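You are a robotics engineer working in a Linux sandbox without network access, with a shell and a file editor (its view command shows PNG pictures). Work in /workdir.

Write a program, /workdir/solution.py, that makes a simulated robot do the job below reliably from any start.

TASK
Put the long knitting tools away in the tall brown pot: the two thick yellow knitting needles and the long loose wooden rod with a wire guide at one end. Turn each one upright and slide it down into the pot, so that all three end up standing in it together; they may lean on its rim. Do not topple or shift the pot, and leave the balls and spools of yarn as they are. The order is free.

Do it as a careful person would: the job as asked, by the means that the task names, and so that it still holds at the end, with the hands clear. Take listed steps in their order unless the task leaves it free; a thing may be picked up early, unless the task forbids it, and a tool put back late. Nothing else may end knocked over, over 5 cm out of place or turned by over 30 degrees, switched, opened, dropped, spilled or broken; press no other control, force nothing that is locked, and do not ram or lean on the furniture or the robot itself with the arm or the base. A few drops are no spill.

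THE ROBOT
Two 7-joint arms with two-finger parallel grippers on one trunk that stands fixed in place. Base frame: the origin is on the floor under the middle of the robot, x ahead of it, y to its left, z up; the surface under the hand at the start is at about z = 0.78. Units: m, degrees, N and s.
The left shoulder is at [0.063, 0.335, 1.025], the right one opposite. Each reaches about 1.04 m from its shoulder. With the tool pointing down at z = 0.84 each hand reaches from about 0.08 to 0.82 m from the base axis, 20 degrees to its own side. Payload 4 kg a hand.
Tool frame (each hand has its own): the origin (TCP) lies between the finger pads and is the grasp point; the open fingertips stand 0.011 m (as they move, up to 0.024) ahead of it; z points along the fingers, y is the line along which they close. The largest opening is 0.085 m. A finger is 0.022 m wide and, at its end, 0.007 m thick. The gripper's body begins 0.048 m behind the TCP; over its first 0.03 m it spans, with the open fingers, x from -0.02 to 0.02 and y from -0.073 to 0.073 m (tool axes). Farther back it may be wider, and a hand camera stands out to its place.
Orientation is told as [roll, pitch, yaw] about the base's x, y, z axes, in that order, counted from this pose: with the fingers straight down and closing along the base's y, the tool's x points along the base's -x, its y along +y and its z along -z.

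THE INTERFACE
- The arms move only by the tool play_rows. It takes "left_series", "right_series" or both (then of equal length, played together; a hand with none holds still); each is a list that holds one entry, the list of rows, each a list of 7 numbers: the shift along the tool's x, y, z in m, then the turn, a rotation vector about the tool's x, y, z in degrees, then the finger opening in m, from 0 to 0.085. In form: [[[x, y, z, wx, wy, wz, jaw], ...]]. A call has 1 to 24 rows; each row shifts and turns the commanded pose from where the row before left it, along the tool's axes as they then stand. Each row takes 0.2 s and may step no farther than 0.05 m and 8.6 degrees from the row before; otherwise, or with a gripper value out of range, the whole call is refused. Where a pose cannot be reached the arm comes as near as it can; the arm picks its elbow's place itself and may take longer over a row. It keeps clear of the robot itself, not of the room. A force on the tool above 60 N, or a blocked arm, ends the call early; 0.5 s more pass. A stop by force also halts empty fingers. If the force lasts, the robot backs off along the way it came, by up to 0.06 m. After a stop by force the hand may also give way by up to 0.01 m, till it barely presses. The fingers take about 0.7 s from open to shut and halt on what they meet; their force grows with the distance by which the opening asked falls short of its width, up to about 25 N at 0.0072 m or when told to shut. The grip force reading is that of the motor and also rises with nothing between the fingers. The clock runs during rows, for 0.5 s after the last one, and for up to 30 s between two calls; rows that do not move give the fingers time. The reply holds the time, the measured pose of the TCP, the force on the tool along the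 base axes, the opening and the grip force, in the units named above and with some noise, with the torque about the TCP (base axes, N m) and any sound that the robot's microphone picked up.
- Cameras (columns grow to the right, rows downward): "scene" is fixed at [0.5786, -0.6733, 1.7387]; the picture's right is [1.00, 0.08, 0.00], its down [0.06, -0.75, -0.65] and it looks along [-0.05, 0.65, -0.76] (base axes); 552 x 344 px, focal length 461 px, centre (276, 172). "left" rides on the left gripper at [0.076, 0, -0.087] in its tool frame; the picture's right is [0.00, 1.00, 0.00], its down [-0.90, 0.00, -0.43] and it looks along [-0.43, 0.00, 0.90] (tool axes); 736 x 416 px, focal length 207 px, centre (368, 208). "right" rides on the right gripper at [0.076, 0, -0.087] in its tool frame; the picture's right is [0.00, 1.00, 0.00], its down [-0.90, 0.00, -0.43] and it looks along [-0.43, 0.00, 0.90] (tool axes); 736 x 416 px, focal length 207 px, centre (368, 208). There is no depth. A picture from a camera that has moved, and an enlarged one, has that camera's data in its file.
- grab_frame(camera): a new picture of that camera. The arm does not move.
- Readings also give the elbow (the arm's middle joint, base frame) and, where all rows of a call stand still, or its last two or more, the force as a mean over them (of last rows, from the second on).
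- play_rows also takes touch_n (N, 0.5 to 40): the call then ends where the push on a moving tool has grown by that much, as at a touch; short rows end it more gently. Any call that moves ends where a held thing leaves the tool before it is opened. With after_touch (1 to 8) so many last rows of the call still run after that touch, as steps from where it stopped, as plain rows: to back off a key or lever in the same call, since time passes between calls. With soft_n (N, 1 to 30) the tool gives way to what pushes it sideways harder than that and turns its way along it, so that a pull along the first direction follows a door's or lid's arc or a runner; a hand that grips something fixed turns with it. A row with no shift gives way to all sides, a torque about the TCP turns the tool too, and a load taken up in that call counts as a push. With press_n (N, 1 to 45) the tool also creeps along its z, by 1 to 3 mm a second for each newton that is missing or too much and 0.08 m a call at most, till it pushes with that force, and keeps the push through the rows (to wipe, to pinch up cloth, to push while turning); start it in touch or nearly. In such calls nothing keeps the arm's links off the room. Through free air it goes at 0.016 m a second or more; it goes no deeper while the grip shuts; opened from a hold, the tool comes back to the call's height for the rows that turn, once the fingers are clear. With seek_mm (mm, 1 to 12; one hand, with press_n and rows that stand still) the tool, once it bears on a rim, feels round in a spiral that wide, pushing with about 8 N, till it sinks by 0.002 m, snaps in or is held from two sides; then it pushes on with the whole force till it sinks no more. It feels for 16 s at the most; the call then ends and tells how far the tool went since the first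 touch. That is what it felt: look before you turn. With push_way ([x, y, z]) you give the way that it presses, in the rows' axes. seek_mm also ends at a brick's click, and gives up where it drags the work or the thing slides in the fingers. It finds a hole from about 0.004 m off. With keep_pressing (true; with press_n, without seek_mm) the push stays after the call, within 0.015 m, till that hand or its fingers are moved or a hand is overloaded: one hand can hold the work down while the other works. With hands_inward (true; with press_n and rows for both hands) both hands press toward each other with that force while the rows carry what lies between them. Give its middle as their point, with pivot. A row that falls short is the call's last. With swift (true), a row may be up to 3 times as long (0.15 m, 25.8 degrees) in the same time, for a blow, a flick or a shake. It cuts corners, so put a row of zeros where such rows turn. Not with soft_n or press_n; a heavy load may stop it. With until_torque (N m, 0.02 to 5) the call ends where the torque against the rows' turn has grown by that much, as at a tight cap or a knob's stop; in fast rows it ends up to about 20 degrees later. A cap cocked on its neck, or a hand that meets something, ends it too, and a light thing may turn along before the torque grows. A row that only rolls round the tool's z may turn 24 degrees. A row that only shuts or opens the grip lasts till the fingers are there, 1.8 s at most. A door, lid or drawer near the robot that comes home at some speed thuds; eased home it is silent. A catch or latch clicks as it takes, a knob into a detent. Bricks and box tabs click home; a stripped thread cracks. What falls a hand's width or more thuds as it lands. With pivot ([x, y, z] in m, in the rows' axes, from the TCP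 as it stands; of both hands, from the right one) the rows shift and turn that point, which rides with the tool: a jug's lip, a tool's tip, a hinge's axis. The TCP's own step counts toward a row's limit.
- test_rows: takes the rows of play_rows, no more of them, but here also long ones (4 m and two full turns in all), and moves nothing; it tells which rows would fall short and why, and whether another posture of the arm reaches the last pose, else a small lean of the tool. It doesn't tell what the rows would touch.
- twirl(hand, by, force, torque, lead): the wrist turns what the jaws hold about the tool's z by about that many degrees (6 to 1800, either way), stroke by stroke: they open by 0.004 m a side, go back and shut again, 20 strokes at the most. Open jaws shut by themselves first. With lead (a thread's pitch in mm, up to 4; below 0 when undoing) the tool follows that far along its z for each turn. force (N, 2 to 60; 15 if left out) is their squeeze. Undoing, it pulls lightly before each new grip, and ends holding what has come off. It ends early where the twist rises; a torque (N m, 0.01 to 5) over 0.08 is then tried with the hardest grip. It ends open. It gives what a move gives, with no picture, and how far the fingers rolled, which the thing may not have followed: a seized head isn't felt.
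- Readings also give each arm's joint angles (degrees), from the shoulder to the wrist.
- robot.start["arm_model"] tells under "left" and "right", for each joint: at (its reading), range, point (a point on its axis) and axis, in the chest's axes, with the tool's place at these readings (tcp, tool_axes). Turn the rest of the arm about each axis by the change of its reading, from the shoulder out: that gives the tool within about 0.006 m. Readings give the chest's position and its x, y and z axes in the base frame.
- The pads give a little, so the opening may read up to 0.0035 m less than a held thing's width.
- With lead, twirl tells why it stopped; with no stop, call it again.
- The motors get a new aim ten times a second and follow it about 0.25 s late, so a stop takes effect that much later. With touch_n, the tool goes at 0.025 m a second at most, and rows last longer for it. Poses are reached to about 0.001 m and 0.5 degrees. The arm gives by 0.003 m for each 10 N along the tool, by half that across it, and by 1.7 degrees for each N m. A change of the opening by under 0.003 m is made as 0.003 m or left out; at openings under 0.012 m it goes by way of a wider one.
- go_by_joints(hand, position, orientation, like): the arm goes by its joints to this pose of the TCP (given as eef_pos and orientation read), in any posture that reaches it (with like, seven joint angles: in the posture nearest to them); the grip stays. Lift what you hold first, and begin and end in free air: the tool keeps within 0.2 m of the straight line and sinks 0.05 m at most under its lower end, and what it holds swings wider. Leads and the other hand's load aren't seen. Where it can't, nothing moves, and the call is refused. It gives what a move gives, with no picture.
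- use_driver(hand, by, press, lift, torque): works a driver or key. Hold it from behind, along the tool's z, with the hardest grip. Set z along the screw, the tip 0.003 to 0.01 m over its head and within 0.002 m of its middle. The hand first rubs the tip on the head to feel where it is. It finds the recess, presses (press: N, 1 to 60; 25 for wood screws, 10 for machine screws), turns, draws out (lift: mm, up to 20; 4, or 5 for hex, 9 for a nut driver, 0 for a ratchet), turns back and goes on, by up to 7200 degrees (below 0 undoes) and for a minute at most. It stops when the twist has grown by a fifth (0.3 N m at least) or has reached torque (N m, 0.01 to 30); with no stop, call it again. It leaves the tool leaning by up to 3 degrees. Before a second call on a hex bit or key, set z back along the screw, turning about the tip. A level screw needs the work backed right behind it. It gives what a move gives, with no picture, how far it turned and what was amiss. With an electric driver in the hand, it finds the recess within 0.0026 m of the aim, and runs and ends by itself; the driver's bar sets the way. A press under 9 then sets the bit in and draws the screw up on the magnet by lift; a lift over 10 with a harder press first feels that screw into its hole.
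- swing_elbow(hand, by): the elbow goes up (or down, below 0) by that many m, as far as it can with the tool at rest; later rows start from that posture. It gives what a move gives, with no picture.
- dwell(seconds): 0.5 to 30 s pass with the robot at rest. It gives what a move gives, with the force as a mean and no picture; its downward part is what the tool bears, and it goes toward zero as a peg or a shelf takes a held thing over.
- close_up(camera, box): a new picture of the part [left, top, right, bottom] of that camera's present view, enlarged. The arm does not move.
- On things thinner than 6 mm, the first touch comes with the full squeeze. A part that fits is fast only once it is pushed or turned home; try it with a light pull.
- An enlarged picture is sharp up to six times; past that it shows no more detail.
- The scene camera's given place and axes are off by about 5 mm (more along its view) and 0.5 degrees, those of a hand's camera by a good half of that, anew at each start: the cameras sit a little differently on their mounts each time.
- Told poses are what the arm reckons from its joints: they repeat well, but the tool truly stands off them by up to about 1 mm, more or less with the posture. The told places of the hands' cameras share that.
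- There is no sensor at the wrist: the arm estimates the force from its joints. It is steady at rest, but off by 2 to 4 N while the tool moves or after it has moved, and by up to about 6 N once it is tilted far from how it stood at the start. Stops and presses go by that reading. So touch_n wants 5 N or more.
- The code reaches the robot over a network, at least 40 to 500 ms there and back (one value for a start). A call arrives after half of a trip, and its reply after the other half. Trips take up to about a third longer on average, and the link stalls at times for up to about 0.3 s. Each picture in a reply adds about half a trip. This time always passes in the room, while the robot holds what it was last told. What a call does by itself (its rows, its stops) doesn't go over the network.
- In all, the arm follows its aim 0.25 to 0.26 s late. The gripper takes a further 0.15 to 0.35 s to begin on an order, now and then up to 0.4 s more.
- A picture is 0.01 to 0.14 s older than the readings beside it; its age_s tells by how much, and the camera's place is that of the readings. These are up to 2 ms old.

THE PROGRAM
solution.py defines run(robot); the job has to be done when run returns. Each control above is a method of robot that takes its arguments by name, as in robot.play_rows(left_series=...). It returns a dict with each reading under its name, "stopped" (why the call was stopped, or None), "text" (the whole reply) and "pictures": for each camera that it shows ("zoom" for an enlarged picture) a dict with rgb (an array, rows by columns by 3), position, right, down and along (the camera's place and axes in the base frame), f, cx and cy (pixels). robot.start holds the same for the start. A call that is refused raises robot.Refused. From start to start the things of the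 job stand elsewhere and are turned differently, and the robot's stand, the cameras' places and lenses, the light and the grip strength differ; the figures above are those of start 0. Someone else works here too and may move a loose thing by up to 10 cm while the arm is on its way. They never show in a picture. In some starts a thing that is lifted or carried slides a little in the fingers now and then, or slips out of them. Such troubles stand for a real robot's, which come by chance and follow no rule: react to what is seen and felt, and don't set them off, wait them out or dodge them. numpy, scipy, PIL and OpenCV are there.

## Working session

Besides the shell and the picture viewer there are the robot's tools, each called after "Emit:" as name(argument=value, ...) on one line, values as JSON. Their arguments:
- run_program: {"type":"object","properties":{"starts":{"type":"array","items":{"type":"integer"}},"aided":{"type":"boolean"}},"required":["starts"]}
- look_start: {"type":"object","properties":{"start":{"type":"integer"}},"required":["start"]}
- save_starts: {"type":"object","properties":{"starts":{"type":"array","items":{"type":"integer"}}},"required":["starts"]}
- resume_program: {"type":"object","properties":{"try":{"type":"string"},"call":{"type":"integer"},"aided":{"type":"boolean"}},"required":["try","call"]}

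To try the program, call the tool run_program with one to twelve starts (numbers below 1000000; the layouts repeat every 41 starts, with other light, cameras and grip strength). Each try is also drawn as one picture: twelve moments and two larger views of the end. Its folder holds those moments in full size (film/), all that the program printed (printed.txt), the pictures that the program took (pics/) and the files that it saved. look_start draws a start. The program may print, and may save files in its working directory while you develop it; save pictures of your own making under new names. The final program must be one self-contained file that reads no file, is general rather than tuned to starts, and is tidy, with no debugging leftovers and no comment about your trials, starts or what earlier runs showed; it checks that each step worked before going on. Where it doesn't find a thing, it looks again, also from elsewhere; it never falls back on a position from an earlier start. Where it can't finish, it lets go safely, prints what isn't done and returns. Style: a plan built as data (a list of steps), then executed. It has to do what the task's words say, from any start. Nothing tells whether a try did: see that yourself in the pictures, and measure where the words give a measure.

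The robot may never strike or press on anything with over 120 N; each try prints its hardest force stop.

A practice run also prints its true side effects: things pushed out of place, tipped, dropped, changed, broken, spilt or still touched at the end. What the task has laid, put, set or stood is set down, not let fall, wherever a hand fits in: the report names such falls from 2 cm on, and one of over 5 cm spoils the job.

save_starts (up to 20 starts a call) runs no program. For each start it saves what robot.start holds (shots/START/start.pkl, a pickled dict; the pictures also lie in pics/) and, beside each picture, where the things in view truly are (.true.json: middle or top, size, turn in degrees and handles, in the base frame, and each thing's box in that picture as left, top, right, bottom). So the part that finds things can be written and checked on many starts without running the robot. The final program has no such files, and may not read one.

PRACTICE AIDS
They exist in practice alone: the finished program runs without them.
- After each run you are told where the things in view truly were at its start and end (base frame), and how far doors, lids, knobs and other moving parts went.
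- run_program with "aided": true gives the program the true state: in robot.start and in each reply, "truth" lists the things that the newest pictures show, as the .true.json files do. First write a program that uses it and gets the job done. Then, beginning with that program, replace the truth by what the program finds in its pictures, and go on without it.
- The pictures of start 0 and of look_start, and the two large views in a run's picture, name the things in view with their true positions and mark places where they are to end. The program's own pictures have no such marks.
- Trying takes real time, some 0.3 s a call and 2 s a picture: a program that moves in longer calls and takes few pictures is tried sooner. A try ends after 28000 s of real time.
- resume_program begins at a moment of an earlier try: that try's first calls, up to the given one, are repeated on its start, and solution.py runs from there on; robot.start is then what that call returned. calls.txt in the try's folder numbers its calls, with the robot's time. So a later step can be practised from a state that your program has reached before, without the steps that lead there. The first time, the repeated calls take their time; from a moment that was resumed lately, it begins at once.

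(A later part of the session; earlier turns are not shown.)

View /workdir/miss31.png

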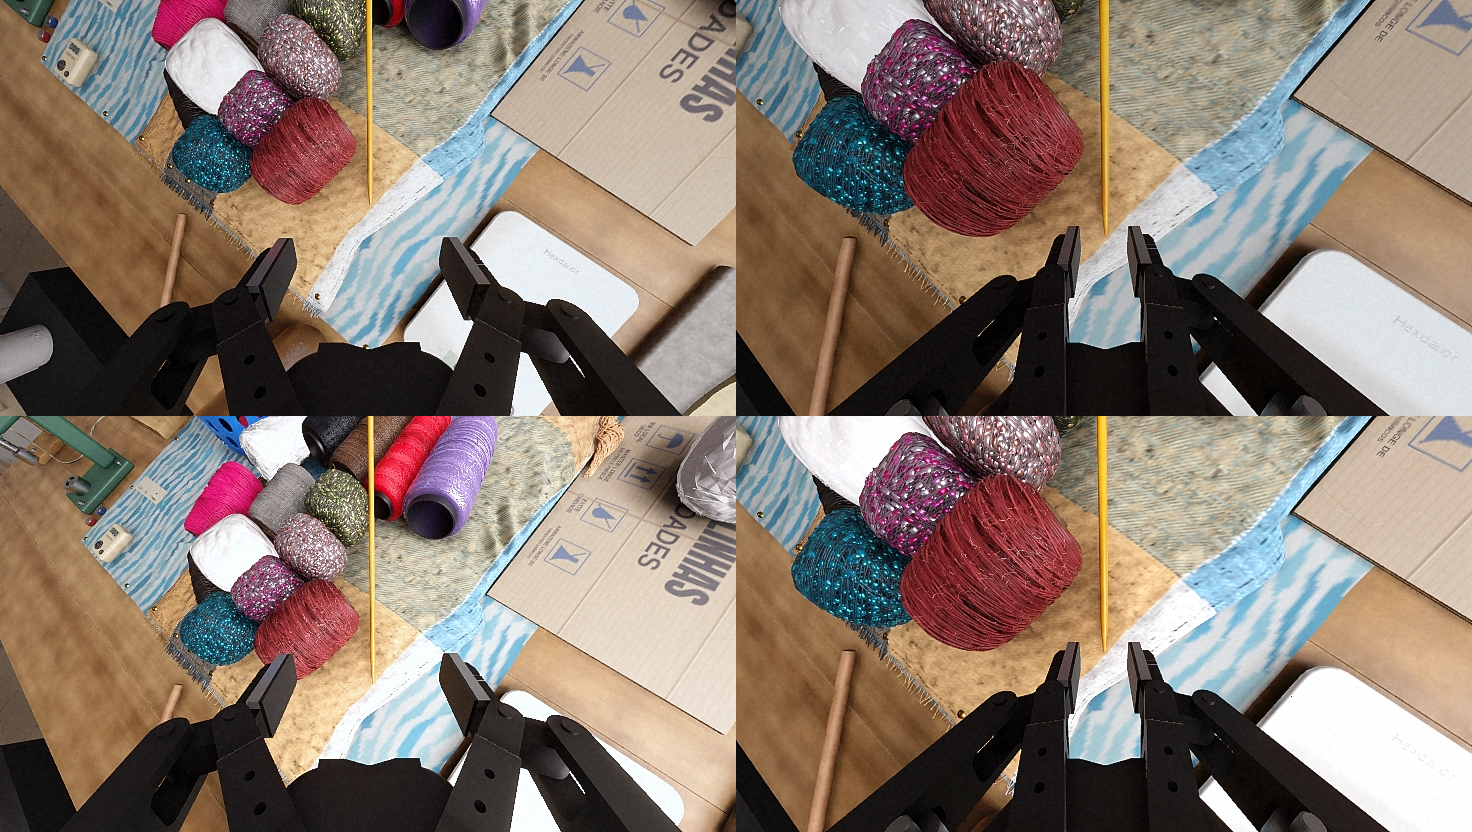

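View /workdir/runs/029_start36/film.png

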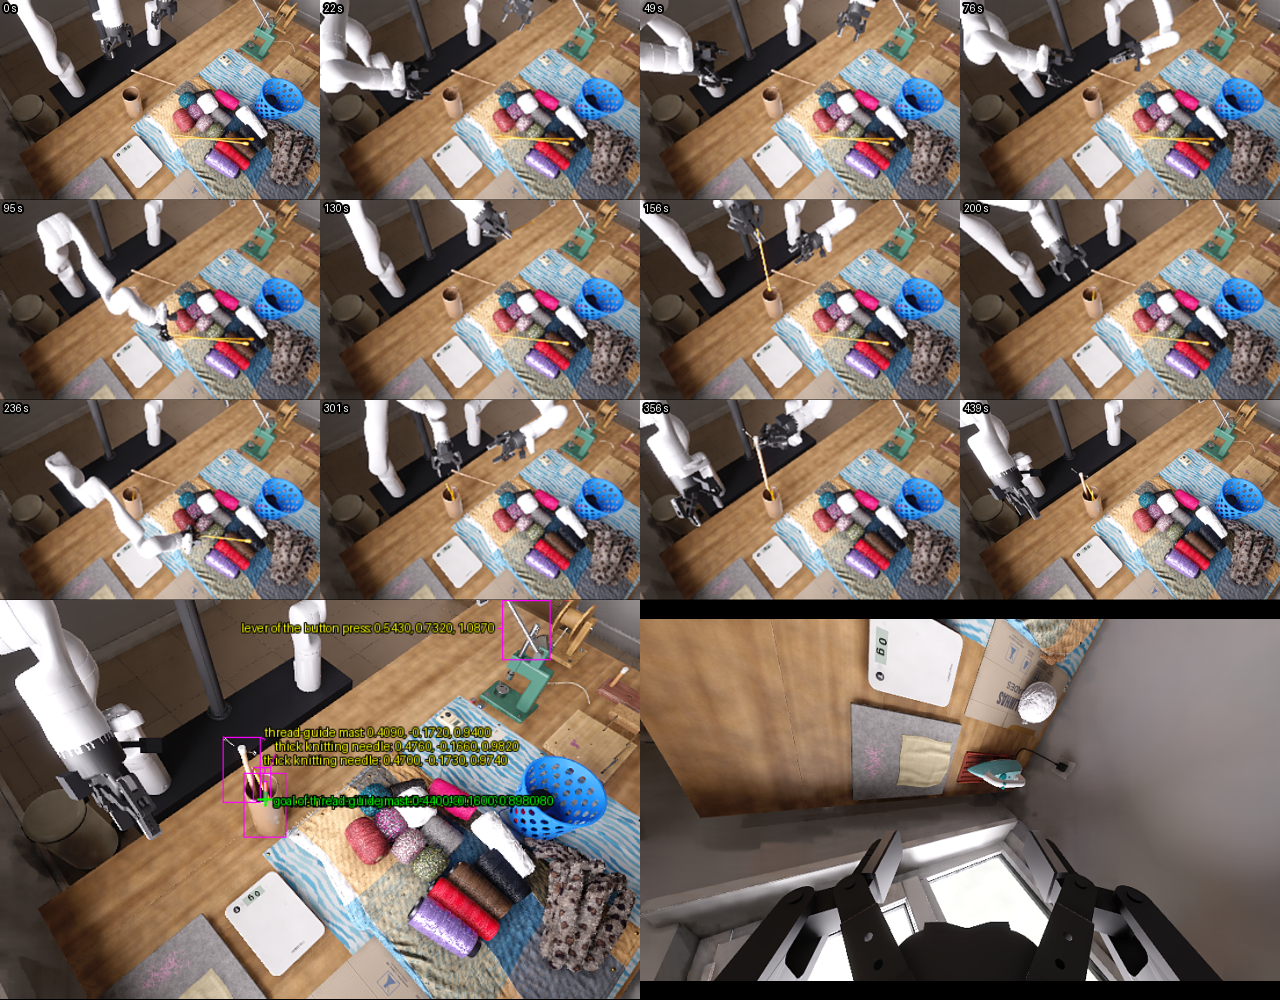

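```bash
cd /workdir && python3 - <<'E'
import numpy as np
D={31:((.54,-.16),[(.575,-.152,.978),(.555,-.191,.976),(.516,-.161,.94)]),
32:((.49,-.06),[(.525,-.068,.978),(.455,-.068,.978),(.486,-.041,.939)]),
33:((.44,-.06),[(.474,-.062,.975),(.475,-.054,.978),(.426,-.049,.942)]),
34:((.44,-.16),[(.475,-.165,.98),(.412,-.18,.975),(.431,-.157,.943)]),
35:((.44,-.06),[(.473,-.072,.979),(.453,-.091,.974),(.421,-.041,.942)]),
36:((.44,-.16),[(.47,-.173,.974),(.476,-.166,.982),(.409,-.172,.94)]),
37:((.44,-.21),[(.474,-.22,.979),(.426,-.243,.978),(.413,-.214,.937)]),
38:((.44,-.16),[(.474,-.171,.979),(.418,-.187,.978),(.417,-.144,.939)]),
39:((.44,-.16),[(.473,-.173,.979),(.416,-.186,.98),(.415,-.166,.937)]),
40:((.49,-.16),[(.525,-.162,.98),(.475,-.193,.979),(.47,-.146,.941)])}
r=[np.hypot(t[0]-p[0],t[1]-p[1]) for p,ts in D.values() for t in ts]
print('largest distance of a middle from the pot axis',round(max(r),4),'(inner radius 0.041)')
E
grep -nE "open\(|truth|pickle|imwrite|imread|\.save\(|np\.load|DEV|TODO" solution.py; grep -niE "#.*(start [0-9]|trial|earlier run|tried)" solution.py; tail -50 solution.py; python3 -c "import ast;ast.parse(open('solution.py').read());print('parses')"
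```

```text
largest distance of a middle from the pot axis 0.0365 (inner radius 0.041)
        if self.lifted is not None:
            self.draw_out()
            with contextlib.suppress(Setback):
                self.park(other(hand))
            arm = body.arms[hand]
            above = level(position) + arm.forward(self.lifted)[0][0, 2] * UP
            body.travel(hand, [arm.solve(above, axes, self.lifted)[0][0], self.lifted])
        body.feel(hand, position + 0.002 * UP, axes, 0.01)
        body.load[hand] = None

    def clear_hands(self):
        for hand in HANDS:
            self.park(hand)


def plan_for(job):
    """The steps for the tools that lie about. The rod comes last, since its wires would be in the needles' way;
    it also waits while one needle may still be hidden by the other."""
    needles, rods, steps = of_kind(NEEDLE, job.lying), of_kind(ROD, job.lying), []
    for stick in needles if 0 < len(needles) < job.missing().count(NEEDLE) else needles + rods:
        steps += [(job.choose, stick.kind), (job.look_closely,), (job.take,), (job.lift,), (job.carry,),
                  (job.watch,), (job.lower,), (job.let_go,), (job.confirm,)]
    return steps


def run(robot):
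    job, troubles = Job(robot), (Setback, robot.Refused, ValueError, IndexError, cv2.error)
    for _ in range(12):
        try:
            job.make_safe()
            job.survey()
            for step, *arguments in plan_for(job):
                step(*arguments)
        except troubles as trouble:
            print(f"Setback: {trouble}.")
            job.failed += [job.grasp] * (job.grasp is not None)
            if job.searches > 4:
                break
        else:
            if not job.missing():
                break
    for step in (job.make_safe, job.clear_hands):
        with contextlib.suppress(*troubles):
            step()
    for kind in job.missing():
        print(f"Not done: a {kind.name} is not in the pot.")
    for kind in job.unseen():
        print(f"Not sure: a {kind.name} was stood in the pot, but was not seen there afterwards.")
    if not job.missing() and not job.unseen():
        print("All three tools stand in the pot.")
parses
```

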